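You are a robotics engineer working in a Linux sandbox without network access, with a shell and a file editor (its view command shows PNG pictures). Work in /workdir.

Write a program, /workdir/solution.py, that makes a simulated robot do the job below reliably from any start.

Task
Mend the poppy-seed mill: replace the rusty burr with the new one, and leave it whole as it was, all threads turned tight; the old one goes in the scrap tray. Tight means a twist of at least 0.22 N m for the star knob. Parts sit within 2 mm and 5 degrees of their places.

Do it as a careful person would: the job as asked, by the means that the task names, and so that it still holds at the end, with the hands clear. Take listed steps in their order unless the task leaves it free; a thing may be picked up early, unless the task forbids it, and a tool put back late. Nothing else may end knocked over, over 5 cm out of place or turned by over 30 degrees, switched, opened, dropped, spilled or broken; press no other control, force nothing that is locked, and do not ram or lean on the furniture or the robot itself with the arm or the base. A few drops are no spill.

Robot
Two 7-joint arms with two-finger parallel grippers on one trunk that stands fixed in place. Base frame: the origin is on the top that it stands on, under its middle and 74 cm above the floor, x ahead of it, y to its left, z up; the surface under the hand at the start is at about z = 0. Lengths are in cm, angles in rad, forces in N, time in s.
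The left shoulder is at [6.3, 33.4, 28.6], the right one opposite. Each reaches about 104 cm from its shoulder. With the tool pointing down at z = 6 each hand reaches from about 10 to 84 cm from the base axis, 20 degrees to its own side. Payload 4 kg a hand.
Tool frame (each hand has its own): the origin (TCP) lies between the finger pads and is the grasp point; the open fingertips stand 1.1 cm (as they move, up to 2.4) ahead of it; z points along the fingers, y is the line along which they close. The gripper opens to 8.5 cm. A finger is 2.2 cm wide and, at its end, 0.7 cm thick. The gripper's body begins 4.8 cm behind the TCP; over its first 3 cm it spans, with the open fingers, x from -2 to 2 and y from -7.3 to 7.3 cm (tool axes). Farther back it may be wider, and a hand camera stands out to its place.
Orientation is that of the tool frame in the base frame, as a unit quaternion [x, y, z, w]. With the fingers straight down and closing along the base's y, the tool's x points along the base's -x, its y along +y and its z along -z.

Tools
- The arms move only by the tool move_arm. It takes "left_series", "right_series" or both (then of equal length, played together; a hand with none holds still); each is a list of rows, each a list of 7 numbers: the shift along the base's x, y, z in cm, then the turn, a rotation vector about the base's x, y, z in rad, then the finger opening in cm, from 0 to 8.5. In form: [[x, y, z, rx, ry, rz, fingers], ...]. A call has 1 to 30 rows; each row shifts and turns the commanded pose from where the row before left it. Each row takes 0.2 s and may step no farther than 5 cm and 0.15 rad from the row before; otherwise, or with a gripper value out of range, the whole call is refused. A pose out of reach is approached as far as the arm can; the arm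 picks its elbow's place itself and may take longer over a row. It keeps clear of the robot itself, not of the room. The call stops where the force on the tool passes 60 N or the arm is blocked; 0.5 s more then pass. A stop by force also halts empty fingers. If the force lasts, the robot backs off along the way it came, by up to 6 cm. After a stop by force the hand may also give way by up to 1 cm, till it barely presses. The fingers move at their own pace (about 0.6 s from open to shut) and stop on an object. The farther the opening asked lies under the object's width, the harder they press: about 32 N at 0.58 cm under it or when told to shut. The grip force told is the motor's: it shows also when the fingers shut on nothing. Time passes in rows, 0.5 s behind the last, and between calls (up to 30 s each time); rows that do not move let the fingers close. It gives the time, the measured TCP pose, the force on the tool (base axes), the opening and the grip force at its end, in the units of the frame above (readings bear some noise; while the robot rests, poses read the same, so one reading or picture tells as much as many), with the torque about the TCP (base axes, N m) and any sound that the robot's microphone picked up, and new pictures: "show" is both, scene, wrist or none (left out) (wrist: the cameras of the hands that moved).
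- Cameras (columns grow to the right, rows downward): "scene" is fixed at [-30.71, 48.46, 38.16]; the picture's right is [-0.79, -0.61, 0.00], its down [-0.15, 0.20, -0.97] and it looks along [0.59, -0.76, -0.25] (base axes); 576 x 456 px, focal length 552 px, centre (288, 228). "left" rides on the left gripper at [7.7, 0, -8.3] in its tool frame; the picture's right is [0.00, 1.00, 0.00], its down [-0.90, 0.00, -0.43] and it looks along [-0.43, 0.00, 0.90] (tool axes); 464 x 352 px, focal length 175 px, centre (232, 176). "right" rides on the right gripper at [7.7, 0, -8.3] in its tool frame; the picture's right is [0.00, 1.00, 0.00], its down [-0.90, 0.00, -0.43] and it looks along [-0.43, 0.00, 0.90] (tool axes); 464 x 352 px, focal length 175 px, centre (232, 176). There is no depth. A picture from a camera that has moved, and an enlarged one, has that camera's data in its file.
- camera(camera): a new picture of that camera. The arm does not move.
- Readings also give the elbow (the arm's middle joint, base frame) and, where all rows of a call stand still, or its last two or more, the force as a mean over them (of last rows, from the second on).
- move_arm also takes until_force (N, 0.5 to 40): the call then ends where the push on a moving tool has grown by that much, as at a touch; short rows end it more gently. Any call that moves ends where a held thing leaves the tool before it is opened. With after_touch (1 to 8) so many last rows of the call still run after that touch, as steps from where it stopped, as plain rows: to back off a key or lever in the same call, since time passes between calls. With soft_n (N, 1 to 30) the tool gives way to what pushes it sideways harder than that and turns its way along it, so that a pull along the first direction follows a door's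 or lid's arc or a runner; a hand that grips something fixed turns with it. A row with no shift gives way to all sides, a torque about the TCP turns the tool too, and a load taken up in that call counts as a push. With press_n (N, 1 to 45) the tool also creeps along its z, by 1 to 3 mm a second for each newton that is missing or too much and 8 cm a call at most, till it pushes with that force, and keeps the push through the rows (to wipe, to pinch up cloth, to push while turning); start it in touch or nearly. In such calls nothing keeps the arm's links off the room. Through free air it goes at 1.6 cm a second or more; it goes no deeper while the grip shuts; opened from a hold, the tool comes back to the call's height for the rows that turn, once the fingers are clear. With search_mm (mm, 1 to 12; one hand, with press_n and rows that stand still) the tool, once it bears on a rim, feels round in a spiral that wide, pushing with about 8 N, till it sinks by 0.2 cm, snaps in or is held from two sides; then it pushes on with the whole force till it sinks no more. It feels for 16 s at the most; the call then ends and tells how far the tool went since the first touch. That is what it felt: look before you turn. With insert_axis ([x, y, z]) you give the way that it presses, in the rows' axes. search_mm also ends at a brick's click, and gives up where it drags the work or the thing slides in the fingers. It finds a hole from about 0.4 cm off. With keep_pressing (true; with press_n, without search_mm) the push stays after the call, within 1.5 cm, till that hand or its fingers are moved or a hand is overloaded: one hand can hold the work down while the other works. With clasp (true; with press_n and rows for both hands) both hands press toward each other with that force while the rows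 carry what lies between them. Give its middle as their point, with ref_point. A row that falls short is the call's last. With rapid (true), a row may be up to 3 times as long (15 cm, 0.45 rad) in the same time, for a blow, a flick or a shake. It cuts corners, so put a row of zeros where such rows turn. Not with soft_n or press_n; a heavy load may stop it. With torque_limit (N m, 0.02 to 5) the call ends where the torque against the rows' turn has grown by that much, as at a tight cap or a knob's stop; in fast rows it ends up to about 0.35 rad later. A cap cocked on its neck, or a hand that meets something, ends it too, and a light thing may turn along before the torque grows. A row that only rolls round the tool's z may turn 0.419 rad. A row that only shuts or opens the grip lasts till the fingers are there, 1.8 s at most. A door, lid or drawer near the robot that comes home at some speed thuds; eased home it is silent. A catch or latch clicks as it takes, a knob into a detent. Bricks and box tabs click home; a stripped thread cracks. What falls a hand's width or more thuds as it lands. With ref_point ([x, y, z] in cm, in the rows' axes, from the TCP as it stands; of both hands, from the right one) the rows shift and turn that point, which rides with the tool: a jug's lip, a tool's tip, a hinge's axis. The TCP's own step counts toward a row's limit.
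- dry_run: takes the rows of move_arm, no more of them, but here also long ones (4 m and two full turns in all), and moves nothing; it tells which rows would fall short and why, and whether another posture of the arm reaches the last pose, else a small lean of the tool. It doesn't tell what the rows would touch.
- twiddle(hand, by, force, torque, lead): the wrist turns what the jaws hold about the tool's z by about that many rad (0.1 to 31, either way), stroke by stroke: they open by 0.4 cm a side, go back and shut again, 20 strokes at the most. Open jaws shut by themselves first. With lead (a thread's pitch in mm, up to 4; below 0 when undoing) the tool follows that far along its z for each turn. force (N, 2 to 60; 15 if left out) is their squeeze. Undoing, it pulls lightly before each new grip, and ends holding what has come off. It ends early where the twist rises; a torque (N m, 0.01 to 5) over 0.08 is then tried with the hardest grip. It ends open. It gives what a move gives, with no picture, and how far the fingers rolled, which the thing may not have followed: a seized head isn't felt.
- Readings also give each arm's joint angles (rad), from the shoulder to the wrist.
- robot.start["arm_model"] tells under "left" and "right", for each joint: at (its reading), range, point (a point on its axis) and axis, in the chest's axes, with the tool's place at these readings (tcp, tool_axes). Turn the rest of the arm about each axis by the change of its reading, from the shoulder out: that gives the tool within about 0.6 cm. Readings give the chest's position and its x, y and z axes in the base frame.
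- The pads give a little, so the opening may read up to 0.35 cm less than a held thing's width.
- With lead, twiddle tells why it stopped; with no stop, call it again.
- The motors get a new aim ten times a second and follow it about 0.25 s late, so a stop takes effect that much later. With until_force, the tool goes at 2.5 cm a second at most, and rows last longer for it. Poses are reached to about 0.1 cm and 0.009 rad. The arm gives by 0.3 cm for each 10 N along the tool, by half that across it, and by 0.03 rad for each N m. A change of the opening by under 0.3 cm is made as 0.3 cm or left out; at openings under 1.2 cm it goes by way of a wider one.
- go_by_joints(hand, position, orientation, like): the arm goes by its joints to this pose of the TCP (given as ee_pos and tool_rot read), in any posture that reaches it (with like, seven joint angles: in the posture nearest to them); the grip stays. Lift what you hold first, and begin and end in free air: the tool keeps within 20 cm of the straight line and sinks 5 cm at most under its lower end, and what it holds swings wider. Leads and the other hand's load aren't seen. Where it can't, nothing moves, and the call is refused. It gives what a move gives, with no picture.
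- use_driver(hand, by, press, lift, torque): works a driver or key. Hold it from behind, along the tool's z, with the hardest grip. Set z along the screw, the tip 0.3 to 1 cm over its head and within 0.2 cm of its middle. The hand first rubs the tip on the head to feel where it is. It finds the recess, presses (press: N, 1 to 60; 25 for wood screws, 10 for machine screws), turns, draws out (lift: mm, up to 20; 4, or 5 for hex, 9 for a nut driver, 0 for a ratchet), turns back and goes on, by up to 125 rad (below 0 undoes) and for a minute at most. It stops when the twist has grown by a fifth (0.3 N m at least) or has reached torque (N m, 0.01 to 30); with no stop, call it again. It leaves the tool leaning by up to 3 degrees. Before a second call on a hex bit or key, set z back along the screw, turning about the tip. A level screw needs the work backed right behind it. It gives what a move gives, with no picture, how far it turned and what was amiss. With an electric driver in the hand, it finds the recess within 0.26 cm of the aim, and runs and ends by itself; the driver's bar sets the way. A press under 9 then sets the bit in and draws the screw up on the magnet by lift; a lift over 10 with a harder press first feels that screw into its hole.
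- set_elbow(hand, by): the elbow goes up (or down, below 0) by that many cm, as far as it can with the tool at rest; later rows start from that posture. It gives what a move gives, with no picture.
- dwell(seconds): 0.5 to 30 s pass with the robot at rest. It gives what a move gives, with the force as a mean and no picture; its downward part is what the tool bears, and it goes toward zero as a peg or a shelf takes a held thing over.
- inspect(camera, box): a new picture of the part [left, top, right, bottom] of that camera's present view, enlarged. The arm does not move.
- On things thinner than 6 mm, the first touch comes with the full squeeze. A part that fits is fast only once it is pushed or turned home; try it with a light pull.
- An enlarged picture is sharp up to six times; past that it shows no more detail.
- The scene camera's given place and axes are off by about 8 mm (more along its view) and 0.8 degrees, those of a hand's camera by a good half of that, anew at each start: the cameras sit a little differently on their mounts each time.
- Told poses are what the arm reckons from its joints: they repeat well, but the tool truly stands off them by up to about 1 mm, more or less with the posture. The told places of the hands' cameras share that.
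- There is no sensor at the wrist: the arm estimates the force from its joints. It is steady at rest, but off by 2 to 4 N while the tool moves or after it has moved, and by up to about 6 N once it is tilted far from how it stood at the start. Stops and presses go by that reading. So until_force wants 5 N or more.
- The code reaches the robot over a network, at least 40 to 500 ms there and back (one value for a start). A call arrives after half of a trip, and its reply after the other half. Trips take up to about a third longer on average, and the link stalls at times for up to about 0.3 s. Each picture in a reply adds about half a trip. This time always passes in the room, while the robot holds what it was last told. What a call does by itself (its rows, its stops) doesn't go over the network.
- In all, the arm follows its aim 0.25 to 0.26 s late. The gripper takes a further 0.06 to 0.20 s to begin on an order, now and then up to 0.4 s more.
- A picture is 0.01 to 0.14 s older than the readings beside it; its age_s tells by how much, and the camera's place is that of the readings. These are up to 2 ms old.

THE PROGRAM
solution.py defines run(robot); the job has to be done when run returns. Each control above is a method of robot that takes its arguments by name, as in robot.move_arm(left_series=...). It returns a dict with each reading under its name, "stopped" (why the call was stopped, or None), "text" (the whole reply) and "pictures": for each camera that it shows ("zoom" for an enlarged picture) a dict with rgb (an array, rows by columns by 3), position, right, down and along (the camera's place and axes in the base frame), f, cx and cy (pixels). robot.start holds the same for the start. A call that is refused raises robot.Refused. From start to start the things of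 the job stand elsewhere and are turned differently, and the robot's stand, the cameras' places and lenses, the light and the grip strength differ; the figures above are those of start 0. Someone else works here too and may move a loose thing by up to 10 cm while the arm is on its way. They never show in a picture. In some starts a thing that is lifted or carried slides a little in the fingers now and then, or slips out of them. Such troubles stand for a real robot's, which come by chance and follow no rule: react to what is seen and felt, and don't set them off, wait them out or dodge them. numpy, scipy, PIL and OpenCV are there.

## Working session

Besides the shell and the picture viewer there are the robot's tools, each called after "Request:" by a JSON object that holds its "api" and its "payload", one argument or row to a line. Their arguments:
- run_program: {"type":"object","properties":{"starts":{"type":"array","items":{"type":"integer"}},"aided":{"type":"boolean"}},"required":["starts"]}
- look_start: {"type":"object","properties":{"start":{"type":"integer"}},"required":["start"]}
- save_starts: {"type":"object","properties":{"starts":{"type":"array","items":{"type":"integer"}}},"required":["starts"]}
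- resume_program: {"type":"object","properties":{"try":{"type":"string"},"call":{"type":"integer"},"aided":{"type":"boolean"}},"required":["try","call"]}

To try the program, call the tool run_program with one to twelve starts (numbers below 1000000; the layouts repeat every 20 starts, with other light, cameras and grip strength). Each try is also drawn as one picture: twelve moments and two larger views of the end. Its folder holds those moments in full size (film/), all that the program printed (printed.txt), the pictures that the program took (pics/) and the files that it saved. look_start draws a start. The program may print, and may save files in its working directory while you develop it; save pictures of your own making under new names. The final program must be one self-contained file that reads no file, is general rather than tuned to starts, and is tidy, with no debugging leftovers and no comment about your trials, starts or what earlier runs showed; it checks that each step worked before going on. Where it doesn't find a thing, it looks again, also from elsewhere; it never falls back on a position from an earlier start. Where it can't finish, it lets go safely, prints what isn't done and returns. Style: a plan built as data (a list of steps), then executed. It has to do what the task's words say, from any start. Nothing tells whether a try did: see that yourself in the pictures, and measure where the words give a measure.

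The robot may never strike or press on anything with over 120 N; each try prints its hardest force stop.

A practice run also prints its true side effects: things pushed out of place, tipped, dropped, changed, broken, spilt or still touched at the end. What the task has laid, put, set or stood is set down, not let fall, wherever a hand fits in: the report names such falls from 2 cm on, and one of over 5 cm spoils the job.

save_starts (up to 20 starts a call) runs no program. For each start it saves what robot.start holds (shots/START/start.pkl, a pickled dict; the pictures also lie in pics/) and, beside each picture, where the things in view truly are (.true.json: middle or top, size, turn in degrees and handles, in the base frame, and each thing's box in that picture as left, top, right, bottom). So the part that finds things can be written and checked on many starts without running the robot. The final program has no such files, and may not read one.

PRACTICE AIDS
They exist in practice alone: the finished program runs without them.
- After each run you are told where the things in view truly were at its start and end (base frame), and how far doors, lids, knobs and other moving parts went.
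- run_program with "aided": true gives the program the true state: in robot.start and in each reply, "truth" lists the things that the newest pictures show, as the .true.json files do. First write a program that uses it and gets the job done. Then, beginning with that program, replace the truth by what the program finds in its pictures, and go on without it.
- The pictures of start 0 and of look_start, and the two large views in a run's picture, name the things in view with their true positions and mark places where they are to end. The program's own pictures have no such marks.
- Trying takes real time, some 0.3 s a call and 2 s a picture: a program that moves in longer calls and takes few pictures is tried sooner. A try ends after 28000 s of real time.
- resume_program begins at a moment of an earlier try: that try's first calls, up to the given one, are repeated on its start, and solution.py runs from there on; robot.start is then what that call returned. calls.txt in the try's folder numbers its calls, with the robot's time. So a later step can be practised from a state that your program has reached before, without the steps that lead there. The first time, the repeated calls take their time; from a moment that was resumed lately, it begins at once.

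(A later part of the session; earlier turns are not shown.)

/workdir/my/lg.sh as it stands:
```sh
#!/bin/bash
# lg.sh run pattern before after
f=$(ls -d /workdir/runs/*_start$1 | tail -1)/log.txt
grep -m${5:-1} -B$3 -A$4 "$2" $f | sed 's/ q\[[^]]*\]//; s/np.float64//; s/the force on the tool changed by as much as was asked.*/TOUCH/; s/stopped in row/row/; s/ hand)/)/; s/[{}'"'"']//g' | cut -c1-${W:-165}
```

Request:
{"api": "run_program", "payload": {
  "starts": [400,401,405,406,407,310,411,412,414,415,416,317],
  "aided": true
}}

```text
start 400: the program ran to its end; ended at 898 s after 279 calls; force stops 0; side effects: none; picture: runs/019_start400/film.png
truly, at the start (base frame, cm): poppy-seed mill base middle [32.5, -15.8, 8.9], turned -94.0 degrees; new burr middle [17.4, -24.9, 1.4], turned -127.0 degrees; hopper with crank middle [33.9, -18.0, 13.0], turned -59.0 degrees; brass collar middle [32.5, -15.8, 16.4], turned -94.0 degrees; star knob middle [32.5, -15.8, 18.2], turned -94.0 degrees; rusty burr middle [32.5, -15.8, 8.6], turned -94.0 degrees; scrap top [23.7, 5.1, 0.4], turned -65.0 degrees; leaflet middle [58.2, -31.1, 13.3], turned -84.0 degrees
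truly, at the end (base frame, cm): poppy-seed mill base middle [32.5, -15.8, 8.9], turned -94.0 degrees; new burr middle [32.6, -15.8, 8.6], turned -94.0 degrees; hopper with crank middle [33.8, -18.0, 13.0], turned -60.0 degrees; brass collar middle [32.5, -15.7, 16.4], turned -89.0 degrees; star knob middle [32.5, -15.8, 18.2], turned 109.0 degrees; rusty burr middle [23.9, 5.0, 1.8], turned -109.0 degrees; scrap top [23.7, 5.1, 0.4], turned -65.0 degrees; yeast trial stand middle [30.5, 54.0, 4.9], turned -90.0 degrees; red bung middle [30.5, 33.0, 1.3], turned -90.0 degrees; blue bung middle [37.5, 33.0, 1.3], turned -90.0 degrees; yellow bung middle [23.5, 33.0, 1.3], turned -90.0 degrees; leaflet middle [58.2, -31.1, 13.3], turned -84.0 degrees; yellow airlock cap middle [30.5, 26.0, 0.7], turned -90.0 degrees; red airlock cap middle [37.5, 26.0, 0.7], turned -90.0 degrees; blue airlock cap middle [23.5, 26.0, 0.7], turned -90.0 degrees
532s put the hopper back: it slipped out of the fingers
898s The mill is mended.

start 401: the program ran to its end; ended at 842 s after 271 calls; force stops 0; side effects: none; picture: runs/019_start401/film.png
truly, at the start (base frame, cm): poppy-seed mill base middle [27.3, -9.5, 8.9], turned -125.0 degrees; new burr middle [11.3, -15.8, 1.4], turned 104.0 degrees; hopper with crank middle [27.3, -12.1, 13.0], turned -90.0 degrees; brass collar middle [27.3, -9.5, 16.4], turned -125.0 degrees; star knob middle [27.3, -9.5, 18.2], turned -125.0 degrees; rusty burr middle [27.2, -9.5, 8.6], turned -125.0 degrees; scrap top [31.8, 12.4, 0.4], turned -52.0 degrees; leaflet middle [52.7, -38.6, 13.3], turned -84.0 degrees; scrap tray middle [31.8, 12.4, 1.1], turned -52.0 degrees
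truly, at the end (base frame, cm): poppy-seed mill base middle [27.3, -9.5, 8.9], turned -125.0 degrees; new burr middle [27.2, -9.6, 8.6], turned 115.0 degrees; hopper with crank middle [27.3, -12.1, 13.0], turned -89.0 degrees; brass collar middle [27.3, -9.4, 16.4], turned -117.0 degrees; star knob middle [27.2, -9.5, 18.2], turned -176.0 degrees; rusty burr middle [31.9, 12.3, 1.8], turned -121.0 degrees; scrap top [31.8, 12.4, 0.4], turned -52.0 degrees; leaflet middle [52.7, -38.6, 13.3], turned -84.0 degrees; red bung middle [30.5, 38.0, 1.3], turned -90.0 degrees; blue bung middle [37.5, 38.0, 1.3], turned -90.0 degrees; yellow bung middle [23.5, 38.0, 1.3], turned -90.0 degrees; yeast trial stand middle [30.5, 59.0, 4.9], turned -90.0 degrees; yellow airlock cap middle [30.5, 31.0, 0.7], turned -90.0 degrees; red airlock cap middle [37.5, 31.0, 0.7], turned -90.0 degrees; blue airlock cap middle [23.5, 31.0, 0.7], turned -90.0 degrees
549s put the brass collar back: the brass collar doesn't show where it should
842s The mill is mended.

start 405: the program ran to its end; ended at 797 s after 247 calls; force stops 0; side effects: none; picture: runs/019_start405/film.png
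truly, at the start (base frame, cm): poppy-seed mill base middle [39.0, 9.7, 8.9], turned -113.0 degrees; new burr middle [11.7, 2.9, 1.4], turned -82.0 degrees; hopper with crank middle [39.6, 7.1, 13.0], turned -78.0 degrees; brass collar middle [39.0, 9.7, 16.4], turned -113.0 degrees; star knob middle [39.0, 9.7, 18.2], turned -113.0 degrees; rusty burr middle [39.0, 9.7, 8.6], turned -113.0 degrees; scrap top [19.6, 14.3, 0.4], turned -97.0 degrees; red airlock cap middle [32.5, 36.0, 0.7], turned -90.0 degrees; yellow airlock cap middle [25.5, 36.0, 0.7], turned -90.0 degrees; blue bung middle [32.5, 43.0, 1.3], turned -90.0 degrees; red bung middle [25.5, 43.0, 1.3], turned -90.0 degrees; leaflet middle [53.0, -33.0, 13.3], turned -105.0 degrees; blue airlock cap middle [18.5, 36.0, 0.7], turned -90.0 degrees; scrap tray middle [19.6, 14.3, 1.1], turned -97.0 degrees; yellow bung middle [18.5, 43.0, 1.3], turned -90.0 degrees
truly, at the end (base frame, cm): poppy-seed mill base middle [39.0, 9.7, 8.9], turned -113.0 degrees; new burr middle [39.1, 9.7, 8.6], turned -55.0 degrees; hopper with crank middle [39.5, 7.2, 13.0], turned -78.0 degrees; brass collar middle [39.0, 9.8, 16.4], turned -114.0 degrees; star knob middle [39.0, 9.7, 18.2], turned 161.0 degrees; rusty burr middle [19.7, 14.3, 1.8], turned -127.0 degrees; scrap top [19.6, 14.3, 0.4], turned -97.0 degrees; blue bung middle [32.5, 43.0, 1.3], turned -90.0 degrees; red bung middle [25.5, 43.0, 1.3], turned -90.0 degrees; leaflet middle [53.0, -33.0, 13.3], turned -105.0 degrees; red airlock cap middle [32.5, 36.0, 0.7], turned -90.0 degrees; yellow airlock cap middle [25.5, 36.0, 0.7], turned -90.0 degrees; yellow bung middle [18.5, 43.0, 1.3], turned -90.0 degrees; yeast trial stand middle [25.5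, 64.0, 4.9], turned -90.0 degrees
797s The mill is mended.

start 406: the program ran to its end; ended at 922 s after 279 calls; force stops 0; side effects: none; picture: runs/019_start406/film.png
truly, at the start (base frame, cm): poppy-seed mill base middle [20.7, -1.2, 8.9], turned -86.0 degrees; new burr middle [29.6, -17.1, 1.4], turned -82.0 degrees; hopper with crank middle [22.3, -3.3, 13.0], turned -51.0 degrees; brass collar middle [20.7, -1.2, 16.4], turned -86.0 degrees; star knob middle [20.7, -1.2, 18.2], turned -86.0 degrees; rusty burr middle [20.7, -1.2, 8.6], turned -86.0 degrees; scrap top [18.5, 22.4, 0.4], turned -101.0 degrees; leaflet middle [52.0, -27.0, 13.3], turned -102.0 degrees; scrap tray middle [18.5, 22.4, 1.1], turned -101.0 degrees
truly, at the end (base frame, cm): poppy-seed mill base middle [20.7, -1.2, 8.9], turned -86.0 degrees; new burr middle [20.7, -1.2, 8.6], turned -24.0 degrees; hopper with crank middle [22.5, -3.0, 13.0], turned -45.0 degrees; brass collar middle [20.6, -1.2, 16.4], turned -90.0 degrees; star knob middle [20.7, -1.2, 18.2], turned -149.0 degrees; rusty burr middle [18.5, 22.4, 1.8], turned -69.0 degrees; scrap top [18.5, 22.4, 0.4], turned -101.0 degrees; blue bung middle [32.5, 48.0, 1.3], turned -90.0 degrees; red bung middle [25.5, 48.0, 1.3], turned -90.0 degrees; red airlock cap middle [32.5, 41.0, 0.7], turned -90.0 degrees; yellow airlock cap middle [25.5, 41.0, 0.7], turned -90.0 degrees; yellow bung middle [18.5, 48.0, 1.3], turned -90.0 degrees; leaflet middle [52.0, -27.0, 13.3], turned -102.0 degrees; blue airlock cap middle [18.5, 41.0, 0.7], turned -90.0 degrees
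597s put the brass collar back: it slipped out of the fingers
922s The mill is mended.

start 407: the program ran to its end; ended at 857 s after 259 calls; force stops 0; side effects: none; picture: runs/019_start407/film.png
truly, at the start (base frame, cm): poppy-seed mill base middle [31.7, -2.3, 8.9], turned -77.0 degrees; new burr middle [29.5, -20.5, 1.4], turned 101.0 degrees; hopper with crank middle [33.6, -4.1, 13.0], turned -42.0 degrees; brass collar middle [31.7, -2.3, 16.4], turned -77.0 degrees; star knob middle [31.7, -2.3, 18.2], turned -77.0 degrees; rusty burr middle [31.7, -2.3, 8.6], turned -77.0 degrees; scrap top [18.0, 15.6, 0.4], turned -112.0 degrees; scrap tray middle [18.0, 15.6, 1.1], turned -112.0 degrees; leaflet middle [59.9, -28.0, 13.3], turned -94.0 degrees
truly, at the end (base frame, cm): poppy-seed mill base middle [31.7, -2.3, 8.9], turned -77.0 degrees; new burr middle [31.7, -2.4, 8.6], turned 102.0 degrees; hopper with crank middle [33.6, -4.0, 13.0], turned -41.0 degrees; brass collar middle [31.6, -2.3, 16.4], turned -81.0 degrees; star knob middle [31.7, -2.3, 18.2], turned -63.0 degrees; rusty burr middle [18.1, 15.6, 1.8], turned -92.0 degrees; scrap top [18.0, 15.6, 0.4], turned -112.0 degrees; red bung middle [30.5, 43.0, 1.3], turned -90.0 degrees; blue bung middle [37.5, 43.0, 1.3], turned -90.0 degrees; yellow bung middle [23.5, 43.0, 1.3], turned -90.0 degrees; yellow airlock cap middle [30.5, 36.0, 0.7], turned -90.0 degrees; red airlock cap middle [37.5, 36.0, 0.7], turned -90.0 degrees; blue airlock cap middle [23.5, 36.0, 0.7], turned -90.0 degrees; yeast trial stand middle [30.5, 64.0, 4.9], turned -90.0 degrees
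857s The mill is mended.

start 310: the program ran to its end; ended at 905 s after 257 calls; force stops 0; side effects: none; picture: runs/019_start310/film.png
truly, at the start (base frame, cm): poppy-seed mill base middle [20.9, -5.5, 8.9], turned -57.0 degrees; new burr middle [29.2, -28.3, 1.4], turned -173.0 degrees; hopper with crank middle [23.3, -6.5, 13.0], turned -22.0 degrees; brass collar middle [20.9, -5.5, 16.4], turned -57.0 degrees; star knob middle [20.9, -5.5, 18.2], turned -57.0 degrees; rusty burr middle [20.9, -5.5, 8.6], turned -57.0 degrees; scrap top [23.9, 13.4, 0.4], turned -90.0 degrees; leaflet middle [46.7, -16.4, 13.3], turned -90.0 degrees; scrap tray middle [23.9, 13.4, 1.1], turned -90.0 degrees; red airlock cap middle [37.5, 36.0, 0.7], turned -90.0 degrees; yellow airlock cap middle [30.5, 36.0, 0.7], turned -90.0 degrees
truly, at the end (base frame, cm): poppy-seed mill base middle [20.9, -5.5, 8.9], turned -57.0 degrees; new burr middle [20.9, -5.5, 8.6], turned -58.0 degrees; hopper with crank middle [23.2, -6.4, 13.0], turned -22.0 degrees; brass collar middle [20.8, -5.5, 16.4], turned -73.0 degrees; star knob middle [20.9, -5.5, 18.2], turned 31.0 degrees; rusty burr middle [23.8, 13.3, 1.8], turned -68.0 degrees; scrap top [23.9, 13.4, 0.4], turned -90.0 degrees; red bung middle [30.5, 43.0, 1.3], turned -90.0 degrees; blue bung middle [37.5, 43.0, 1.3], turned -90.0 degrees; yellow bung middle [23.5, 43.0, 1.3], turned -90.0 degrees; yellow airlock cap middle [30.5, 36.0, 0.7], turned -90.0 degrees; red airlock cap middle [37.5, 36.0, 0.7], turned -90.0 degrees; blue airlock cap middle [23.5, 36.0, 0.7], turned -90.0 degrees; yeast trial stand middle [30.5, 64.0, 4.9], turned -90.0 degrees; leaflet middle [46.7, -16.4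, 13.3], turned -90.0 degrees
905s The mill is mended.

start 411: the program ran to its end; ended at 863 s after 280 calls; force stops 0; side effects: none; picture: runs/019_start411/film.png
truly, at the start (base frame, cm): poppy-seed mill base middle [17.0, 5.6, 8.9], turned -107.0 degrees; new burr middle [34.1, 9.9, 1.4], turned 158.0 degrees; hopper with crank middle [17.8, 3.2, 13.0], turned -72.0 degrees; brass collar middle [17.0, 5.6, 16.4], turned -107.0 degrees; star knob middle [17.0, 5.6, 18.2], turned -107.0 degrees; rusty burr middle [17.0, 5.6, 8.6], turned -107.0 degrees; scrap top [27.4, 28.3, 0.4], turned -90.0 degrees; scrap tray middle [27.4, 28.3, 1.1], turned -90.0 degrees; red airlock cap middle [37.5, 46.0, 0.7], turned -90.0 degrees; yellow airlock cap middle [30.5, 46.0, 0.7], turned -90.0 degrees; blue airlock cap middle [23.5, 46.0, 0.7], turned -90.0 degrees; blue bung middle [37.5, 53.0, 1.3], turned -90.0 degrees; red bung middle [30.5, 53.0, 1.3], turned -90.0 degrees; leaflet middle [56.6, -20.4, 13.3], turned -101.0 degrees; yellow bung middle [23.5, 53.0, 1.3], turned -90.0 degrees
truly, at the end (base frame, cm): poppy-seed mill base middle [17.0, 5.6, 8.9], turned -107.0 degrees; new burr middle [17.0, 5.7, 8.6], turned -168.0 degrees; hopper with crank middle [17.6, 3.2, 13.0], turned -77.0 degrees; brass collar middle [16.9, 5.7, 16.4], turned -109.0 degrees; star knob middle [17.0, 5.6, 18.2], turned -161.0 degrees; rusty burr middle [27.4, 28.2, 1.8], turned -108.0 degrees; scrap top [27.4, 28.3, 0.4], turned -90.0 degrees; yellow airlock cap middle [30.5, 46.0, 0.7], turned -90.0 degrees; red bung middle [30.5, 53.0, 1.3], turned -90.0 degrees; red airlock cap middle [37.5, 46.0, 0.7], turned -90.0 degrees; blue bung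 middle [37.5, 53.0, 1.3], turned -90.0 degrees; blue airlock cap middle [23.5, 46.0, 0.7], turned -90.0 degrees; yellow bung middle [23.5, 53.0, 1.3], turned -90.0 degrees; scrap tray middle [27.4, 28.3, 1.1], turned -90.0 degrees
510s put the hopper back: it slipped out of the fingers
863s The mill is mended.

start 412: the program ran to its end; ended at 811 s after 253 calls; force stops 0; side effects: none; picture: runs/019_start412/film.png
truly, at the start (base frame, cm): poppy-seed mill base middle [20.2, 3.8, 8.9], turned 97.0 degrees; new burr middle [0.3, -14.2, 1.4], turned 123.0 degrees; hopper with crank middle [18.4, 5.7, 13.0], turned 132.0 degrees; brass collar middle [20.2, 3.8, 16.4], turned 97.0 degrees; star knob middle [20.2, 3.8, 18.2], turned 97.0 degrees; rusty burr middle [20.2, 3.8, 8.6], turned 97.0 degrees; scrap top [13.5, -22.9, 0.4], turned 123.0 degrees; blue airlock cap middle [40.7, -31.5, 0.7], turned 135.0 degrees; yellow bung middle [45.6, -36.4, 1.3], turned 135.0 degrees; yellow airlock cap middle [35.7, -36.4, 0.7], turned 135.0 degrees; red bung middle [40.7, -41.3, 1.3], turned 135.0 degrees; red airlock cap middle [30.8, -41.4, 0.7], turned 135.0 degrees; blue bung middle [35.7, -46.3, 1.3], turned 135.0 degrees
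truly, at the end (base frame, cm): poppy-seed mill base middle [20.2, 3.8, 8.9], turned 97.0 degrees; new burr middle [20.1, 3.7, 8.6], turned 96.0 degrees; hopper with crank middle [18.5, 5.7, 13.0], turned 132.0 degrees; brass collar middle [20.2, 3.7, 16.4], turned 27.0 degrees; star knob middle [20.2, 3.8, 18.2], turned 117.0 degrees; rusty burr middle [13.5, -22.9, 1.8], turned 126.0 degrees; scrap top [13.5, -22.9, 0.4], turned 123.0 degrees; blue bung middle [35.7, -46.3, 1.3], turned 135.0 degrees; red airlock cap middle [30.8, -41.4, 0.7], turned 135.0 degrees; red bung middle [40.7, -41.3, 1.3], turned 135.0 degrees; yellow airlock cap middle [35.7, -36.4, 0.7], turned 135.0 degrees; yellow bung middle [45.6, -36.4, 1.3], turned 135.0 degrees; blue airlock cap middle [40.7, -31.5, 0.7], turned 135.0 degrees
811s The mill is mended.

start 414: the program ran to its end; ended at 823 s after 263 calls; force stops 0; side effects: none; picture: runs/019_start414/film.png
truly, at the start (base frame, cm): poppy-seed mill base middle [25.5, 1.0, 8.9], turned -92.0 degrees; new burr middle [26.8, -16.5, 1.4], turned 81.0 degrees; hopper with crank middle [26.9, -1.2, 13.0], turned -57.0 degrees; brass collar middle [25.5, 1.0, 16.4], turned -92.0 degrees; star knob middle [25.5, 1.0, 18.2], turned -92.0 degrees; rusty burr middle [25.5, 1.0, 8.6], turned -92.0 degrees; scrap top [32.4, 17.5, 0.4], turned -88.0 degrees; scrap tray middle [32.4, 17.5, 1.1], turned -88.0 degrees; leaflet middle [59.6, -11.7, 13.3], turned -91.0 degrees
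truly, at the end (base frame, cm): poppy-seed mill base middle [25.5, 1.0, 8.9], turned -92.0 degrees; new burr middle [25.5, 1.0, 8.6], turned 84.0 degrees; hopper with crank middle [26.8, -1.2, 13.0], turned -62.0 degrees; brass collar middle [25.5, 1.1, 16.4], turned -120.0 degrees; star knob middle [25.5, 1.0, 18.2], turned -176.0 degrees; rusty burr middle [32.6, 17.4, 1.8], turned -113.0 degrees; scrap top [32.5, 17.4, 0.4], turned -89.0 degrees; blue bung middle [32.5, 48.0, 1.3], turned -90.0 degrees; red bung middle [25.5, 48.0, 1.3], turned -90.0 degrees; red airlock cap middle [32.5, 41.0, 0.7], turned -90.0 degrees; yellow airlock cap middle [25.5, 41.0, 0.7], turned -90.0 degrees; yellow bung middle [18.5, 48.0, 1.3], turned -90.0 degrees; blue airlock cap middle [18.5, 41.0, 0.7], turned -90.0 degrees
823s The mill is mended.

start 415: the program ran to its end; ended at 847 s after 253 calls; force stops 0; side effects: none; picture: runs/019_start415/film.png
truly, at the start (base frame, cm): poppy-seed mill base middle [19.5, -5.6, 8.9], turned -120.0 degrees; new burr middle [41.4, -5.9, 1.4], turned -134.0 degrees; hopper with crank middle [19.7, -8.2, 13.0], turned -85.0 degrees; brass collar middle [19.5, -5.6, 16.4], turned -120.0 degrees; star knob middle [19.5, -5.6, 18.2], turned -120.0 degrees; rusty burr middle [19.4, -5.6, 8.6], turned -120.0 degrees; scrap top [23.1, 16.8, 0.4], turned -93.0 degrees; leaflet middle [61.0, -24.1, 13.3], turned -103.0 degrees
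truly, at the end (base frame, cm): poppy-seed mill base middle [19.4, -5.6, 8.9], turned -120.0 degrees; new burr middle [19.5, -5.7, 8.6], turned 179.0 degrees; hopper with crank middle [19.6, -8.2, 13.0], turned -88.0 degrees; brass collar middle [19.5, -5.6, 16.4], turned -120.0 degrees; star knob middle [19.4, -5.6, 18.2], turned -107.0 degrees; rusty burr middle [23.1, 16.8, 1.8], turned -90.0 degrees; scrap top [23.1, 16.8, 0.4], turned -93.0 degrees; yellow airlock cap middle [30.5, 36.0, 0.7], turned -90.0 degrees; red airlock cap middle [37.5, 36.0, 0.7], turned -90.0 degrees
847s The mill is mended.

start 416: the program ran to its end; ended at 904 s after 273 calls; force stops 0; side effects: none; picture: runs/019_start416/film.png
truly, at the start (base frame, cm): poppy-seed mill base middle [32.4, -8.9, 8.9], turned -67.0 degrees; new burr middle [18.9, -27.6, 1.4], turned 171.0 degrees; hopper with crank middle [34.6, -10.3, 13.0], turned -32.0 degrees; brass collar middle [32.4, -8.9, 16.4], turned -67.0 degrees; star knob middle [32.4, -8.9, 18.2], turned -67.0 degrees; rusty burr middle [32.4, -8.9, 8.6], turned -67.0 degrees; scrap top [22.4, 11.4, 0.4], turned -74.0 degrees; leaflet middle [62.8, -23.9, 13.3], turned -82.0 degrees
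truly, at the end (base frame, cm): poppy-seed mill base middle [32.4, -8.9, 8.9], turned -67.0 degrees; new burr middle [32.4, -8.9, 8.6], turned 113.0 degrees; hopper with crank middle [34.6, -10.3, 13.0], turned -32.0 degrees; brass collar middle [32.4, -8.9, 16.4], turned -67.0 degrees; star knob middle [32.4, -8.9, 18.2], turned 107.0 degrees; rusty burr middle [22.5, 11.3, 1.8], turned -82.0 degrees; scrap top [22.4, 11.4, 0.4], turned -74.0 degrees; red bung middle [30.5, 38.0, 1.3], turned -90.0 degrees; blue bung middle [37.5, 38.0, 1.3], turned -90.0 degrees; yellow bung middle [23.5, 38.0, 1.3], turned -90.0 degrees; yeast trial stand middle [30.5, 59.0, 4.9], turned -90.0 degrees; yellow airlock cap middle [30.5, 31.0, 0.7], turned -90.0 degrees; red airlock cap middle [37.5, 31.0, 0.7], turned -90.0 degrees; blue airlock cap middle [23.5, 31.0, 0.7], turned -90.0 degrees
587s put the brass collar back: the brass collar doesn't show where it should
904s The mill is mended.

start 317: the program ran to its end; ended at 890 s after 283 calls; force stops 0; side effects: none; picture: runs/019_start317/film.png
truly, at the start (base frame, cm): poppy-seed mill base middle [26.9, -13.5, 8.9], turned -107.0 degrees; new burr middle [31.8, -31.4, 1.4], turned -63.0 degrees; hopper with crank middle [27.7, -16.0, 13.0], turned -72.0 degrees; brass collar middle [26.9, -13.5, 16.4], turned -107.0 degrees; star knob middle [26.9, -13.5, 18.2], turned -107.0 degrees; rusty burr middle [26.9, -13.5, 8.6], turned -107.0 degrees; scrap top [24.4, 9.5, 0.4], turned -59.0 degrees; leaflet middle [51.7, -25.8, 13.3], turned -80.0 degrees
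truly, at the end (base frame, cm): poppy-seed mill base middle [26.9, -13.5, 8.9], turned -107.0 degrees; new burr middle [27.0, -13.5, 8.6], turned -168.0 degrees; hopper with crank middle [27.8, -15.9, 13.0], turned -71.0 degrees; brass collar middle [26.9, -13.4, 16.4], turned -117.0 degrees; star knob middle [26.9, -13.5, 18.2], turned 152.0 degrees; rusty burr middle [24.5, 9.5, 1.8], turned -136.0 degrees; scrap top [24.4, 9.5, 0.4], turned -59.0 degrees; yeast trial stand middle [25.5, 54.0, 4.9], turned -90.0 degrees; blue bung middle [32.5, 33.0, 1.3], turned -90.0 degrees; red bung middle [25.5, 33.0, 1.3], turned -90.0 degrees; leaflet middle [51.7, -25.8, 13.3], turned -80.0 degrees; red airlock cap middle [32.5, 26.0, 0.7], turned -90.0 degrees; yellow airlock cap middle [25.5, 26.0, 0.7], turned -90.0 degrees
451s seat the new burr: the left hand finds no way
890s The mill is mended.
```

```bash
cd /workdir
W=140 my/lg.sh 414 "===== put the hopper back" 48 0; grep -h "rusty burr mill" runs/019_*/log.txt | cut -c1-150
```

```text
    route r 2 ((1.79), [27.0, -16.8, 9.3, 2.1, 0.7], cruise, 27, False) 0.5s
    route r 2 ((1.79), [27.0, -16.8, 9.3, 2.1, 0.7], cruise, 27, False) 0.5s
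  #118 420.4 move r  -> [26.95, -16.86, 9.25] h120 l41 F[0.7, -0.5, 1.1] Tz0.08 w7.71/0  
    S51 p50 new burr loose g1 merit 0.81 at [26.84, -16.61, -0.0] tilt 0.0 err [0.04, -0.11, -0.0] teeth 1.1 0.2s
  #120 421.5 move r  -> [27.05, -17.0, 9.22] h120 l41 F[0.7, -0.9, 0.0] Tz-0.02 w7.71/0  
  #121 424.9 move r until_force: 12 -> [27.12, -17.06, 2.23] h120 l41 F[0.1, -0.5, 1.1] Tz0.06 w7.71/0  
    S52 p51 new burr loose g1 merit 0.80 at [26.83, -16.62, -0.0] tilt 0.0 err [0.03, -0.12, -0.0] teeth 2.4 0.2s
  #123 426.1 move r  -> [27.09, -17.06, 2.23] h120 l41 F[0.0, -0.3, 1.5] Tz0.09 w7.71/0  
  #124 426.9 move r  -> [27.09, -17.06, 2.23] h120 l41 F[0.0, -0.4, 1.5] Tz0.09 w7.71/0  
  #125 427.7 move r  -> [27.04, -16.94, 2.3] h120 l41 F[0.2, -0.7, 0.7] Tz0.01 w7.71/0  
  #126 429.2 move r  -> [27.03, -16.97, 2.28] h120 l41 F[0.0, -0.9, 1.6] Tz-0.05 w5.57/32  
  #127 432.6 move r until_force: 15 -> [27.01, -16.96, 9.28] h120 l41 F[0.9, -0.7, -3.7] Tz-0.3 w5.57/32  
    route r 1 ((0.81), [25.9, 0.7, 23.1, 2.5, 0.7], cruise, 23, False) 0.1s
  #128 435.7 move r  -> [25.83, 0.73, 23.1] h144 l41 F[0.8, -1.3, -3.0] Tz-0.15 w5.57/33  
    S53 p52 new burr hand g1 merit 0.93 at [25.47, 0.94, 20.79] tilt 0.1 err [0.07, -0.06, -0.01] teeth 0.7 0.2s
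    S54 p53 mill loose g1 merit 0.43 at [25.84, 1.65, 0.0] tilt 0.0 err [0.34, 0.65, 0.0] yaw 18.2 0.3s
    S55 p55 mill loose g9 merit 0.16 at [23.09, 59.43, -0.0] tilt 0.0 err [-2.41, 58.43, -0.0] yaw -2.4 0.4s
    S56 p55 mill loose g9 merit 0.16 at [23.09, 59.44, -0.0] tilt 0.0 err [-2.41, 58.44, -0.0] yaw -2.2 0.2s
    NEAR mill [24.5, 57.5] -> 0.11 [23.1, 59.4, -0.0] tilt 0
    S57 p56 mill loose g9 merit 0.93 at [25.61, 0.91, -0.01] tilt 0.1 err [0.11, -0.09, -0.01] yaw -0.2 0.6s
    S58 p56 mill loose g9 merit 0.94 at [25.62, 0.92, -0.01] tilt 0.1 err [0.12, -0.08, -0.01] yaw -0.2 0.5s
    NEAR mill [25.5, 1.0] -> 0.18 [25.6, 0.9, -0.0] tilt 0
  #134 439.8 move r  -> [26.14, 1.44, 21.57] h142 l41 F[-0.1, -0.9, -2.9] Tz-0.04 w5.57/33  
  #135 440.6 move r  -> [26.17, 1.43, 21.6] h142 l41 F[-0.2, -0.8, -3.1] Tz-0.05 w5.57/33  
    S59 p57 new burr hand g1 merit 0.91 at [25.83, 1.67, 19.34] tilt 0.3 err [0.03, -0.03, -0.06] teeth 0.5 0.2s
  #137 442.0 move r  -> [26.16, 1.43, 20.59] h142 l41 F[0.7, 0.7, -3.5] Tz0.18 w5.57/32  
  #138 443.9 move r until_force: 6 -> [26.15, 1.45, 20.11] h142 l41 F[0.1, 0.0, -3.6] Tz0.0 w5.57/33 row 7 (right): TOUCH
  #139 448.0 move r press_n: 8, search_mm: 3 -> [26.12, 1.14, 19.32] h142 l41 F[0.5, -0.2, -3.2] Tz0.09 w5.57/33 row 3 (right): it sank and 
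  #140 449.3 move r until_force: 6 -> [26.09, 1.14, 19.32] h142 l41 F[1.1, -0.3, -3.6] Tz0.08 w5.57/33 row 4 (right): TOUCH
  #141 463.5 move r press_n: 8, search_mm: 3 -> [25.81, 0.69, 11.31] h142 l41 F[1.3, -0.9, -3.8] Tz0.02 w5.57/33  the right tool went since 
  #142 464.5 move r until_force: 10 -> [25.86, 0.64, 10.65] h142 l41 F[1.1, 0.3, -4.3] Tz0.09 w5.57/33  
  #143 467.3 move r until_force: 6 -> [25.94, 0.7, 9.8] h142 l41 F[0.9, 0.0, -3.1] Tz0.12 w5.57/32 row 11 (right): TOUCH
  #144 470.1 move r press_n: 6 -> [25.94, 0.67, 9.79] h142 l42 F[1.8, 3.3, 2.8] Tz0.08 w5.57/33  
    S60 p58 new burr hand g1 merit 0.76 at [25.57, 0.9, 7.48] tilt 0.6 err [0.07, -0.1, -0.02] teeth -0.1 0.2s
  #146 471.7 move r  -> [25.89, 0.64, 10.38] h142 l41 F[1.0, 1.3, -4.3] Tz-0.11 w5.57/33  
  #147 472.9 move r  -> [25.93, 0.82, 10.36] h162 l41 F[0.2, 0.4, -3.9] Tz-0.12 w5.57/33  
  #148 475.3 move r until_force: 6 -> [26.01, 0.88, 9.84] h162 l41 F[2.2, -0.4, -2.4] Tz-0.04 w5.57/33 row 9 (right): TOUCH
  #149 478.1 move r press_n: 6 -> [26.02, 0.85, 9.83] h162 l42 F[1.9, 3.8, 1.9] Tz0.13 w5.57/32  
    S61 p59 new burr hand g1 merit 0.72 at [25.58, 0.93, 7.53] tilt 0.3 err [0.08, -0.07, -0.07] teeth 0.3 0.2s
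  #151 479.5 move r  -> [25.97, 0.78, 10.35] h162 l41 F[2.8, 4.2, -5.4] Tz0.14 w5.57/33  
  #152 481.3 move r  -> [25.75, 0.51, 10.4] h122 l41 F[0.3, 1.0, -3.5] Tz0.05 w5.57/33  
  #153 484.4 move r until_force: 6 -> [25.78, 0.54, 9.47] h122 l41 F[1.1, 1.9, -3.7] Tz0.18 w5.57/32 row 13 (right): TOUCH
  #154 487.2 move r press_n: 6 -> [25.79, 0.54, 9.46] h122 l41 F[1.0, 2.4, 3.9] Tz-0.02 w5.57/32  
    S62 p60 new burr hand g1 merit 0.78 at [25.56, 0.87, 7.17] tilt 0.1 err [0.06, -0.13, -0.03] teeth 0.3 0.2s
  #156 489.0 move r  -> [25.78, 0.53, 9.46] h122 l41 F[0.5, 0.4, 0.9] Tz-0.03 w7.13/0  
  #157 491.6 move r  -> [25.81, 0.47, 22.93] h122 l41 F[0.6, 0.1, 0.0] Tz-0.03 w7.13/0  
    S63 p61 mill loose g1 merit 0.65 at [25.57, 0.89, -0.0] tilt 0.0 err [0.07, -0.11, -0.0] yaw 18.9 0.4s
    S64 p62 new burr mill g1 merit 0.88 at [25.56, 0.86, 7.23] tilt 0.0 err [0.06, -0.14, 0.03] teeth -2.5 0.2s
===== put the hopper back
    S53 p49 rusty burr mill g1 merit 0.86 at [20.89, -5.6, 7.21] tilt 0.0 err [-0.01, -0.1, 0.01] teeth -0.4 0.3s
    S49 p47 rusty burr mill g1 merit 0.88 at [26.99, -13.5, 7.23] tilt 0.0 err [0.09, -0.0, 0.03] teeth -0.8 0.3s
    S55 p50 rusty burr mill g1 merit 0.91 at [32.55, -15.67, 7.21] tilt 0.0 err [0.05, 0.13, 0.01] teeth -0.2 0.3s
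    S53 p49 rusty burr mill g1 merit 0.87 at [27.26, -9.5, 7.22] tilt 0.0 err [-0.04, 0.0, 0.02] teeth -0.2 0.3s
    S49 p47 rusty burr mill g1 merit 0.89 at [39.05, 9.74, 7.22] tilt 0.0 err [0.05, 0.04, 0.02] teeth -0.5 0.2s
    S53 p49 rusty burr mill g1 merit 0.90 at [20.64, -1.12, 7.2] tilt 0.0 err [-0.06, 0.08, 0.0] teeth 0.1 0.3s
    S53 p49 rusty burr mill g1 merit 0.89 at [31.64, -2.39, 7.24] tilt 0.0 err [-0.06, -0.09, 0.04] teeth -1.1 0.3s
    S45 p45 rusty burr mill g1 merit 0.93 at [16.98, 5.64, 7.21] tilt 0.0 err [-0.02, 0.04, 0.01] teeth -0.8 0.3s
    S47 p46 rusty burr mill g1 merit 0.89 at [20.18, 3.8, 7.2] tilt 0.0 err [-0.02, -0.0, -0.0] teeth -0.4 0.2s
    S47 p46 rusty burr mill g1 merit 0.91 at [25.56, 0.9, 7.19] tilt 0.0 err [0.06, -0.1, -0.01] teeth -0.9 0.2s
    S55 p50 rusty burr mill g1 merit 0.91 at [19.48, -5.66, 7.22] tilt 0.0 err [-0.02, -0.06, 0.02] teeth -1.1 0.2s
    S55 p50 rusty burr mill g1 merit 0.86 at [32.41, -8.92, 7.21] tilt 0.0 err [0.01, -0.02, 0.01] teeth -1.0 0.2s
```

```bash
cd /workdir; W=140 my/lg.sh 401 "doesn.t show" 16 22; W=140 my/lg.sh 416 "doesn.t show" 8 12;  W=140 my/lg.sh 317 "finds no way" 18 4
```

```text
  #180 528.0 move l until_force: 6 -> [27.24, -9.47, 15.54] h-89 l-0 F[-1.4, 1.7, -4.2] Tz0.19 w1.87/38 row 16 (left): TOUCH
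  #181 530.8 move l press_n: 6 -> [27.25, -9.5, 15.54] h-90 l-0 F[-0.7, 0.7, 1.8] Tz0.25 w1.87/39  
    S72 p68 hopper hand g1 merit 0.85 at [27.25, -9.53, 8.17] tilt 0.1 err [0.0, -0.05, -0.03] yaw -0.1 0.3s
  #183 533.6 move l  -> [27.24, -9.49, 15.54] h-89 l-0 F[-0.8, 0.7, -0.8] Tz0.27 w3.37/0  
  #184 536.0 move l  -> [27.27, -9.53, 27.96] h-89 l-0 F[-0.5, 2.4, -1.8] Tz0.07 w3.37/0  
    S73 p69 mill loose g1 merit 0.86 at [27.26, -9.52, 0.0] tilt 0.0 err [-0.04, -0.02, 0.0] yaw 0.4 0.7s
    S74 p70 hopper mill g36 merit 0.84 at [27.23, -9.54, 8.26] tilt 0.0 err [-0.02, -0.06, 0.06] yaw -0.0 1.2s
===== put the brass collar back
    route l 2 ((0.38), [50.0, 3.9, 9.4, -2.4, 0.0], cruise, 28, False) 0.8s
    route l 2 ((0.38), [50.0, 3.9, 9.4, -2.4, 0.0], cruise, 28, False) 0.8s
  #187 544.0 move l  -> [49.99, 3.93, 9.07] h-135 l0 F[-0.8, 1.6, -2.4] Tz0.22 w4.68/0  
    S75 p71 brass collar loose g1 merit 0.87 at [50.0, 3.93, 0.0] tilt 0.0 err [0.0, 0.03, 0.0] 0.2s
  #189 545.3 move l  -> [50.02, 3.95, 9.13] h-135 l0 F[-1.1, 1.1, -2.2] Tz0.22 w4.68/0  
  #190 548.7 move l until_force: 12 -> [50.02, 3.85, 2.16] h-135 l0 F[-1.1, 0.5, -2.1] Tz0.12 w4.68/0  
    S76 p72 brass collar loose g1 merit 0.04 at [49.77, 4.86, -0.0] tilt 0.0 err [-7.13, 0.36, -0.0] 0.2s
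    S77 p73 brass collar mill g1 merit 0.00 at [27.26, -9.52, 15.8] tilt 0.0 err [-29.64, -14.02, 15.8] 0.0s
>>> put the brass collar back: the brass collar doesnt show where it should
  #194 551.6 move l  -> [50.0, 3.91, 9.18] h-135 l0 F[-1.5, 1.9, -2.7] Tz0.15 w4.68/0  
    route l 1 ((0.02), [53.8, 6.1, 27.6, -2.6, 0.4], cruise, 28, False) 0.1s
    route l 1 ((0.02), [53.8, 6.1, 27.6, -2.6, 0.4], cruise, 28, False) 0.1s
  #195 555.0 move l  -> [53.75, 6.14, 27.29] h-150 l20 F[-1.2, -1.6, -1.6] Tz0.08 w8.51/0  
    S78 p75 brass collar mill g1 merit 0.00 at [27.26, -9.52, 15.8] tilt 0.0 err [-29.64, -14.02, 15.8] 0.0s
    S79 p77 brass collar loose g1 merit 0.79 at [56.9, 4.53, -0.0] tilt 0.0 err [-0.0, 0.03, -0.0] 0.3s
    S80 p77 brass collar loose g1 merit 0.80 at [56.88, 4.53, -0.0] tilt 0.0 err [-0.02, 0.03, -0.0] 0.2s
    NEAR brass collar [56.9, 4.4] -> 0.80 [56.9, 4.5, -0.0] tilt 0
    route l 2 ((0.31), [56.9, 4.5, 9.4, -2.6, 0.0], cruise, 28, False) 0.7s
    route l 2 ((0.31), [56.9, 4.5, 9.4, -2.6, 0.0], cruise, 28, False) 0.7s
  #199 560.5 move l  -> [56.88, 4.49, 9.08] h-150 l0 F[-1.0, 1.5, -2.9] Tz0.2 w4.72/0  
    S81 p78 brass collar loose g1 merit 0.86 at [56.89, 4.52, 0.0] tilt 0.0 err [-0.01, 0.02, 0.0] 0.2s
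  #201 561.8 move l  -> [56.86, 4.51, 9.11] h-150 l0 F[-1.7, 1.3, -1.6] Tz0.2 w4.72/0  
  #202 565.2 move l until_force: 12 -> [56.84, 4.51, 2.14] h-150 l0 F[-1.4, -0.8, 0.5] Tz0.13 w4.72/0  
    S82 p79 brass collar loose g1 merit 0.92 at [56.87, 4.52, 0.0] tilt 0.0 err [-0.03, 0.02, 0.0] 0.3s
  #204 566.5 move l  -> [56.84, 4.51, 2.14] h-150 l0 F[-1.4, -0.8, 0.5] Tz0.14 w4.72/0  
  #205 567.3 move l  -> [56.86, 4.52, 2.21] h-150 l0 F[-1.4, -0.5, -0.2] Tz0.15 w4.72/0  
  #206 568.1 move l  -> [56.94, 4.57, 2.34] h-150 l-0 F[-0.5, -0.5, -1.8] Tz0.1 w4.72/0  
  #207 568.9 move l  -> [56.86, 4.47, 2.43] h-150 l0 F[0.5, 0.9, -0.4] Tz0.18 w4.72/0  
  #208 570.2 move l  -> [56.85, 4.46, 2.42] h-150 l0 F[0.5, 0.7, -0.1] Tz0.17 w2.52/39  
  #209 573.6 move l until_force: 15 -> [56.89, 4.52, 9.43] h-150 l0 F[-1.3, 0.4, -1.2] Tz0.13 w2.52/39  
    route l 1 ((0.31), [27.2, -9.6, 23.2, -2.6, 0.0], cruise, 23, False) 0.2s
    route l 2 ((0.36), [46.1, 13.1, 9.4, 3.1, 0.0], cruise, 28, False) 0.7s
    route l 2 ((0.36), [46.1, 13.1, 9.4, 3.1, 0.0], cruise, 28, False) 0.7s
  #186 581.6 move l  -> [46.21, 13.17, 9.34] h-180 l-0 F[0.4, 0.3, 0.7] Tz0.03 w4.68/0  
    S77 p72 brass collar loose g1 merit 0.87 at [46.1, 13.14, -0.0] tilt 0.0 err [0.0, 0.04, -0.0] 0.2s
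  #188 583.2 move l  -> [46.21, 13.14, 9.36] h-180 l-0 F[0.4, 0.3, 0.7] Tz0.03 w4.68/0  
  #189 586.8 move l until_force: 12 -> [46.17, 13.15, 2.3] h-180 l-0 F[0.8, 0.1, 1.0] Tz0.06 w4.68/0  
    S78 p73 brass collar loose g1 merit 0.04 at [46.44, 12.43, -0.0] tilt 0.0 err [-1.06, -6.27, -0.0] 0.2s
    S79 p74 brass collar mill g1 merit 0.00 at [32.4, -8.93, 15.8] tilt 0.0 err [-15.1, -27.63, 15.8] 0.0s
>>> put the brass collar back: the brass collar doesnt show where it should
  #193 590.6 move l  -> [46.14, 13.12, 9.33] h-180 l-0 F[0.3, 0.3, -2.6] Tz-0.06 w4.68/0  
    route l 1 ((0.01), [50.5, 13.1, 27.6, 3.1, 0.4], cruise, 28, False) 0.1s
    route l 1 ((0.01), [50.5, 13.1, 27.6, 3.1, 0.4], cruise, 28, False) 0.1s
  #194 594.0 move l  -> [50.52, 13.12, 27.57] h-180 l20 F[-1.5, 1.2, 0.7] Tz0.2 w8.51/0  
    S80 p76 brass collar mill g1 merit 0.09 at [32.38, -8.91, 15.94] tilt 0.0 err [-15.12, -27.61, 15.94] 0.3s
    S81 p78 brass collar loose g1 merit 0.85 at [47.57, 18.67, -0.0] tilt 0.0 err [0.07, -0.03, -0.0] 0.3s
    S82 p78 brass collar loose g1 merit 0.85 at [47.57, 18.68, -0.0] tilt 0.0 err [0.07, -0.02, -0.0] 0.2s
    NEAR brass collar [47.5, 18.7] -> 0.85 [47.6, 18.7, -0.0] tilt 0
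    route l 2 ((0.32), [47.6, 18.7, 9.4, 3.1, 0.0], cruise, 28, False) 0.8s
    route l 2 ((0.32), [47.6, 18.7, 9.4, 3.1, 0.0], cruise, 28, False) 0.7s
  #198 600.7 move l  -> [47.6, 18.67, 9.32] h-180 l-0 F[1.0, -0.7, 1.2] Tz0.08 w4.73/0  
    S83 p79 brass collar loose g1 merit 0.87 at [47.55, 18.68, -0.0] tilt 0.0 err [0.05, -0.02, -0.0] 0.2s
  #115 424.4 move l until_force: 8 -> [24.88, 9.7, 3.84] h-150 l41 F[4.7, -2.9, 0.7] Tz-0.31 w5.58/36  
  #116 427.7 move l until_force: 6 -> [24.85, 9.71, 2.6] h-150 l41 F[3.6, -2.9, 1.1] Tz-0.27 w5.58/36 row 12 (left): TOUCH
  #117 428.8 move l  -> [24.84, 9.7, 2.61] h-150 l41 F[3.7, -3.4, 3.3] Tz-0.33 w7.11/0  
  #118 431.0 move l  -> [24.85, 9.74, 13.87] h-150 l40 F[3.7, -3.6, 0.8] Tz-0.49 w7.11/0  
    S52 p50 rusty burr loose g1 merit 0.86 at [24.54, 9.5, 0.4] tilt 0.0 err [0.04, 0.0, 0.0] teeth -2.1 0.3s
===== seat the new burr
    route l 2 ((2.27), [32.0, -31.1, 9.3, -0.8, 0.7], cruise, 27, False) 0.5s
    route l 2 ((2.27), [32.0, -31.1, 9.3, -0.8, 0.7], cruise, 27, False) 0.5s
  #120 438.9 move l  -> [32.1, -31.11, 9.37] h-45 l41 F[0.9, 2.9, 3.5] Tz-0.14 w7.72/0  
    S53 p51 new burr loose g1 merit 0.79 at [31.84, -31.37, 0.0] tilt 0.0 err [0.04, 0.03, 0.0] teeth -0.2 0.2s
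  #122 440.3 move l  -> [31.59, -31.07, 9.27] h-45 l41 F[3.2, 2.3, -0.2] Tz-0.26 w7.72/0  
  #123 443.8 move l until_force: 12 -> [31.65, -31.01, 2.2] h-45 l41 F[-0.1, 1.1, 2.6] Tz0.01 w7.72/0  
    S54 p52 new burr loose g1 merit 0.80 at [31.84, -31.39, 0.01] tilt 0.0 err [0.04, 0.01, 0.01] teeth 0.6 0.2s
  #125 445.0 move l  -> [31.6, -31.04, 2.28] h-45 l41 F[-0.2, 1.1, 2.7] Tz0.0 w7.72/0  
  #126 445.8 move l  -> [31.54, -31.11, 2.27] h-45 l41 F[2.5, 2.3, 1.4] Tz-0.28 w7.72/0  
  #127 447.6 move l  -> [31.56, -31.13, 2.25] h-45 l41 F[1.5, 2.4, 1.7] Tz-0.29 w5.58/36  
  #128 451.0 move l until_force: 15 -> [31.61, -31.09, 9.26] h-45 l41 F[0.8, 2.7, -3.7] Tz-0.29 w5.58/35  
    route l 1 None 0.0s
>>> seat the new burr: the left hand finds no way
    route l 1 None 0.1s
  #129 456.3 move l until_force: 6 -> [31.6, -31.07, 2.25] h-45 l41 F[-0.4, 1.3, -1.3] Tz-0.01 w5.58/36 row 20 (left): TOUCH
  #130 457.3 move l  -> [31.6, -31.09, 2.28] h-45 l41 F[-0.1, 1.4, 1.2] Tz-0.09 w7.21/0  
  #131 459.9 dwel r seconds: 2.0 -> [32.0, -44.97, 39.99] h30 l-0 F[0.0, 0.6, 0.5] Tz0.12 w8.53/0  
```

```bash
cd /workdir; grep "mill loose" runs/019_start414/log.txt | cut -c1-130 | tail -14; python3 my/sv.py my/a.png 3 019_414:54 019_414:57 019_414:63; cat my/st.py; python3 my/st.py runs/019_*
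```

```text
    S54 p53 mill loose g1 merit 0.43 at [25.84, 1.65, 0.0] tilt 0.0 err [0.34, 0.65, 0.0] yaw 18.2 0.3s
    S55 p55 mill loose g9 merit 0.16 at [23.09, 59.43, -0.0] tilt 0.0 err [-2.41, 58.43, -0.0] yaw -2.4 0.4s
    S56 p55 mill loose g9 merit 0.16 at [23.09, 59.44, -0.0] tilt 0.0 err [-2.41, 58.44, -0.0] yaw -2.2 0.2s
    S57 p56 mill loose g9 merit 0.93 at [25.61, 0.91, -0.01] tilt 0.1 err [0.11, -0.09, -0.01] yaw -0.2 0.6s
    S58 p56 mill loose g9 merit 0.94 at [25.62, 0.92, -0.01] tilt 0.1 err [0.12, -0.08, -0.01] yaw -0.2 0.5s
    S63 p61 mill loose g1 merit 0.65 at [25.57, 0.89, -0.0] tilt 0.0 err [0.07, -0.11, -0.0] yaw 18.9 0.4s
    S68 p66 mill loose g1 merit 0.69 at [25.54, 0.93, 0.0] tilt 0.0 err [0.04, -0.07, 0.0] yaw 23.0 0.5s
    S71 p69 mill loose g1 merit 0.66 at [25.53, 0.9, 0.0] tilt 0.1 err [0.03, -0.1, 0.0] yaw 19.9 0.6s
    S76 p74 mill loose g1 merit 0.69 at [25.56, 0.94, -0.0] tilt 0.1 err [0.06, -0.06, -0.0] yaw 15.9 0.6s
    S79 p77 mill loose g1 merit 0.72 at [25.53, 0.95, -0.0] tilt 0.1 err [0.03, -0.05, -0.0] yaw 14.5 0.7s
    S84 p82 mill loose g1 merit 0.72 at [25.57, 0.91, 0.0] tilt 0.1 err [0.07, -0.09, 0.0] yaw 13.1 0.7s
    S86 p84 mill loose g1 merit 0.66 at [25.57, 0.91, -0.0] tilt 0.1 err [0.07, -0.09, -0.0] yaw 16.0 0.8s
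    S88 p86 mill loose g1 merit 0.69 at [25.54, 0.93, 0.0] tilt 0.0 err [0.04, -0.07, 0.0] yaw 17.9 0.8s
    S90 p88 mill loose g1 merit 0.66 at [25.55, 0.95, -0.0] tilt 0.1 err [0.05, -0.05, -0.0] yaw 14.7 0.8s
import sys,pickle,glob,collections,numpy as np
A=collections.defaultdict(list)
for r in sys.argv[1:]:
    for k,s in enumerate(pickle.load(open(r+'/sights.pkl','rb'))):
        if s['err'] is not None: A[(s['thing'],s['carrier'],s['cal'])].append((s['merit'],*s['err'],r[-3:],k))
for key in sorted(A):
    a=np.array([x[:4] for x in A[key]]); lat=np.hypot(a[:,1],a[:,2]); ok=lat<1.5
    if ok.any(): print(key,ok.sum(),'merit',np.percentile(a[ok,0],[0,10,50]).round(2),'lat',np.percentile(lat[ok],[50,90,100]).round(2),'z',np.percentile(a[ok,3],[0,50,100]).round(2),'low',[(x[4],x[5],round(x[0],2)) for x,o in zip(A[key],ok) if o and x[0]<.4][:4],'FALSE',sorted([(round(x[0],2),x[4],x[5]) for x,o in zip(A[key],ok) if not o])[-3:])
('brass collar', 'hand', True) 48 merit [0.86 0.89 0.92] lat [0.07 0.12 0.18] z [-0.01  0.06  0.12] low [] FALSE []
('brass collar', 'loose', True) 46 merit [0.69 0.78 0.88] lat [0.07 0.13 0.22] z [-0.    0.    0.01] low [] FALSE [(np.float64(0.04), '401', 76), (np.float64(0.04), '416', 78)]
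('brass collar', 'mill', True) 24 merit [0.85 0.88 0.93] lat [0.07 0.11 0.18] z [0.02 0.09 0.17] low [] FALSE [(np.float64(0.0), '416', 79), (np.float64(0.09), '416', 80), (np.float64(0.13), '406', 83)]
('hopper', 'hand', True) 48 merit [0.77 0.82 0.87] lat [0.07 0.14 0.3 ] z [-0.07  0.    0.08] low [] FALSE []
('hopper', 'loose', True) 44 merit [0.79 0.84 0.88] lat [0.09 0.13 0.2 ] z [-0.01 -0.    0.  ] low [] FALSE []
('hopper', 'mill', False) 12 merit [0.52 0.7  0.83] lat [0.36 0.59 0.63] z [-0.75  0.12  1.12] low [] FALSE []
('hopper', 'mill', True) 24 merit [0.68 0.79 0.84] lat [0.07 0.12 0.14] z [-0.1   0.06  0.22] low [] FALSE [(np.float64(0.07), '411', 63), (np.float64(0.12), '400', 70)]
('mill', 'loose', False) 108 merit [0.59 0.69 0.79] lat [0.4  0.72 1.13] z [-1.23 -0.19  0.73] low [] FALSE [(np.float64(0.46), '415', 1), (np.float64(0.51), '406', 0), (np.float64(0.58), '406', 1)]
('mill', 'loose', True) 186 merit [0.32 0.69 0.85] lat [0.08 0.16 0.73] z [-0.01 -0.    0.01] low [('406', 60, np.float64(0.32)), ('411', 52, np.float64(0.36))] FALSE [(np.float64(0.17), '406', 64), (np.float64(0.17), '406', 65), (np.float64(0.17), '406', 66)]
('new burr', 'hand', True) 57 merit [0.72 0.82 0.9 ] lat [0.06 0.14 0.19] z [-0.09 -0.02  0.07] low [] FALSE []
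('new burr', 'loose', False) 34 merit [0.38 0.56 0.68] lat [0.58 0.94 0.99] z [-0.48 -0.03  0.54] low [('401', 16, np.float64(0.38)), ('401', 17, np.float64(0.38))] FALSE [(np.float64(0.37), '412', 14), (np.float64(0.54), '412', 18), (np.float64(0.56), '412', 19)]
('new burr', 'loose', True) 28 merit [0.71 0.75 0.81] lat [0.05 0.12 0.18] z [-0.    0.    0.01] low [] FALSE []
('new burr', 'mill', True) 12 merit [0.81 0.87 0.9 ] lat [0.07 0.17 0.2 ] z [-0.    0.03  0.06] low [] FALSE [(np.float64(0.0), '317', 55)]
('rusty burr', 'hand', True) 12 merit [0.82 0.86 0.89] lat [0.06 0.12 0.15] z [-0.05  0.    0.06] low [] FALSE []
('rusty burr', 'loose', False) 4 merit [0.44 0.46 0.51] lat [0.47 0.56 0.59] z [-0.04  0.21  2.52] low [] FALSE [(np.float64(0.13), '412', 101), (np.float64(0.18), '412', 98), (np.float64(0.53), '412', 95)]
('rusty burr', 'loose', True) 23 merit [0.86 0.86 0.88] lat [0.07 0.14 0.18] z [0.   0.   0.01] low [] FALSE []
('rusty burr', 'mill', True) 12 merit [0.86 0.86 0.89] lat [0.08 0.12 0.14] z [-0.01  0.01  0.04] low [] FALSE []
('scrap tray', 'loose', False) 40 merit [0.65 0.7  0.95] lat [0.54 0.85 1.49] z [-1.29  0.13  0.91] low [] FALSE [(np.float64(0.57), '400', 17), (np.float64(0.59), '407', 11), (np.float64(0.68), '415', 11)]
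('scrap tray', 'loose', True) 23 merit [0.85 0.91 0.94] lat [0.11 0.2  0.21] z [-0.02 -0.    0.02] low [] FALSE []
('star knob', 'hand', True) 36 merit [0.79 0.84 0.87] lat [0.07 0.12 0.13] z [-0.09 -0.    0.09] low [] FALSE []
('star knob', 'loose', True) 36 merit [0.64 0.76 0.81] lat [0.06 0.14 0.16] z [-0.05 -0.05 -0.05] low [] FALSE []
('star knob', 'mill', False) 12 merit [0.75 0.76 0.8 ] lat [0.3  0.58 0.68] z [-1.03 -0.29  0.79] low [] FALSE []
('star knob', 'mill', True) 48 merit [0.8  0.81 0.85] lat [0.07 0.13 0.15] z [-0.01  0.06  0.11] low [] FALSE []
```

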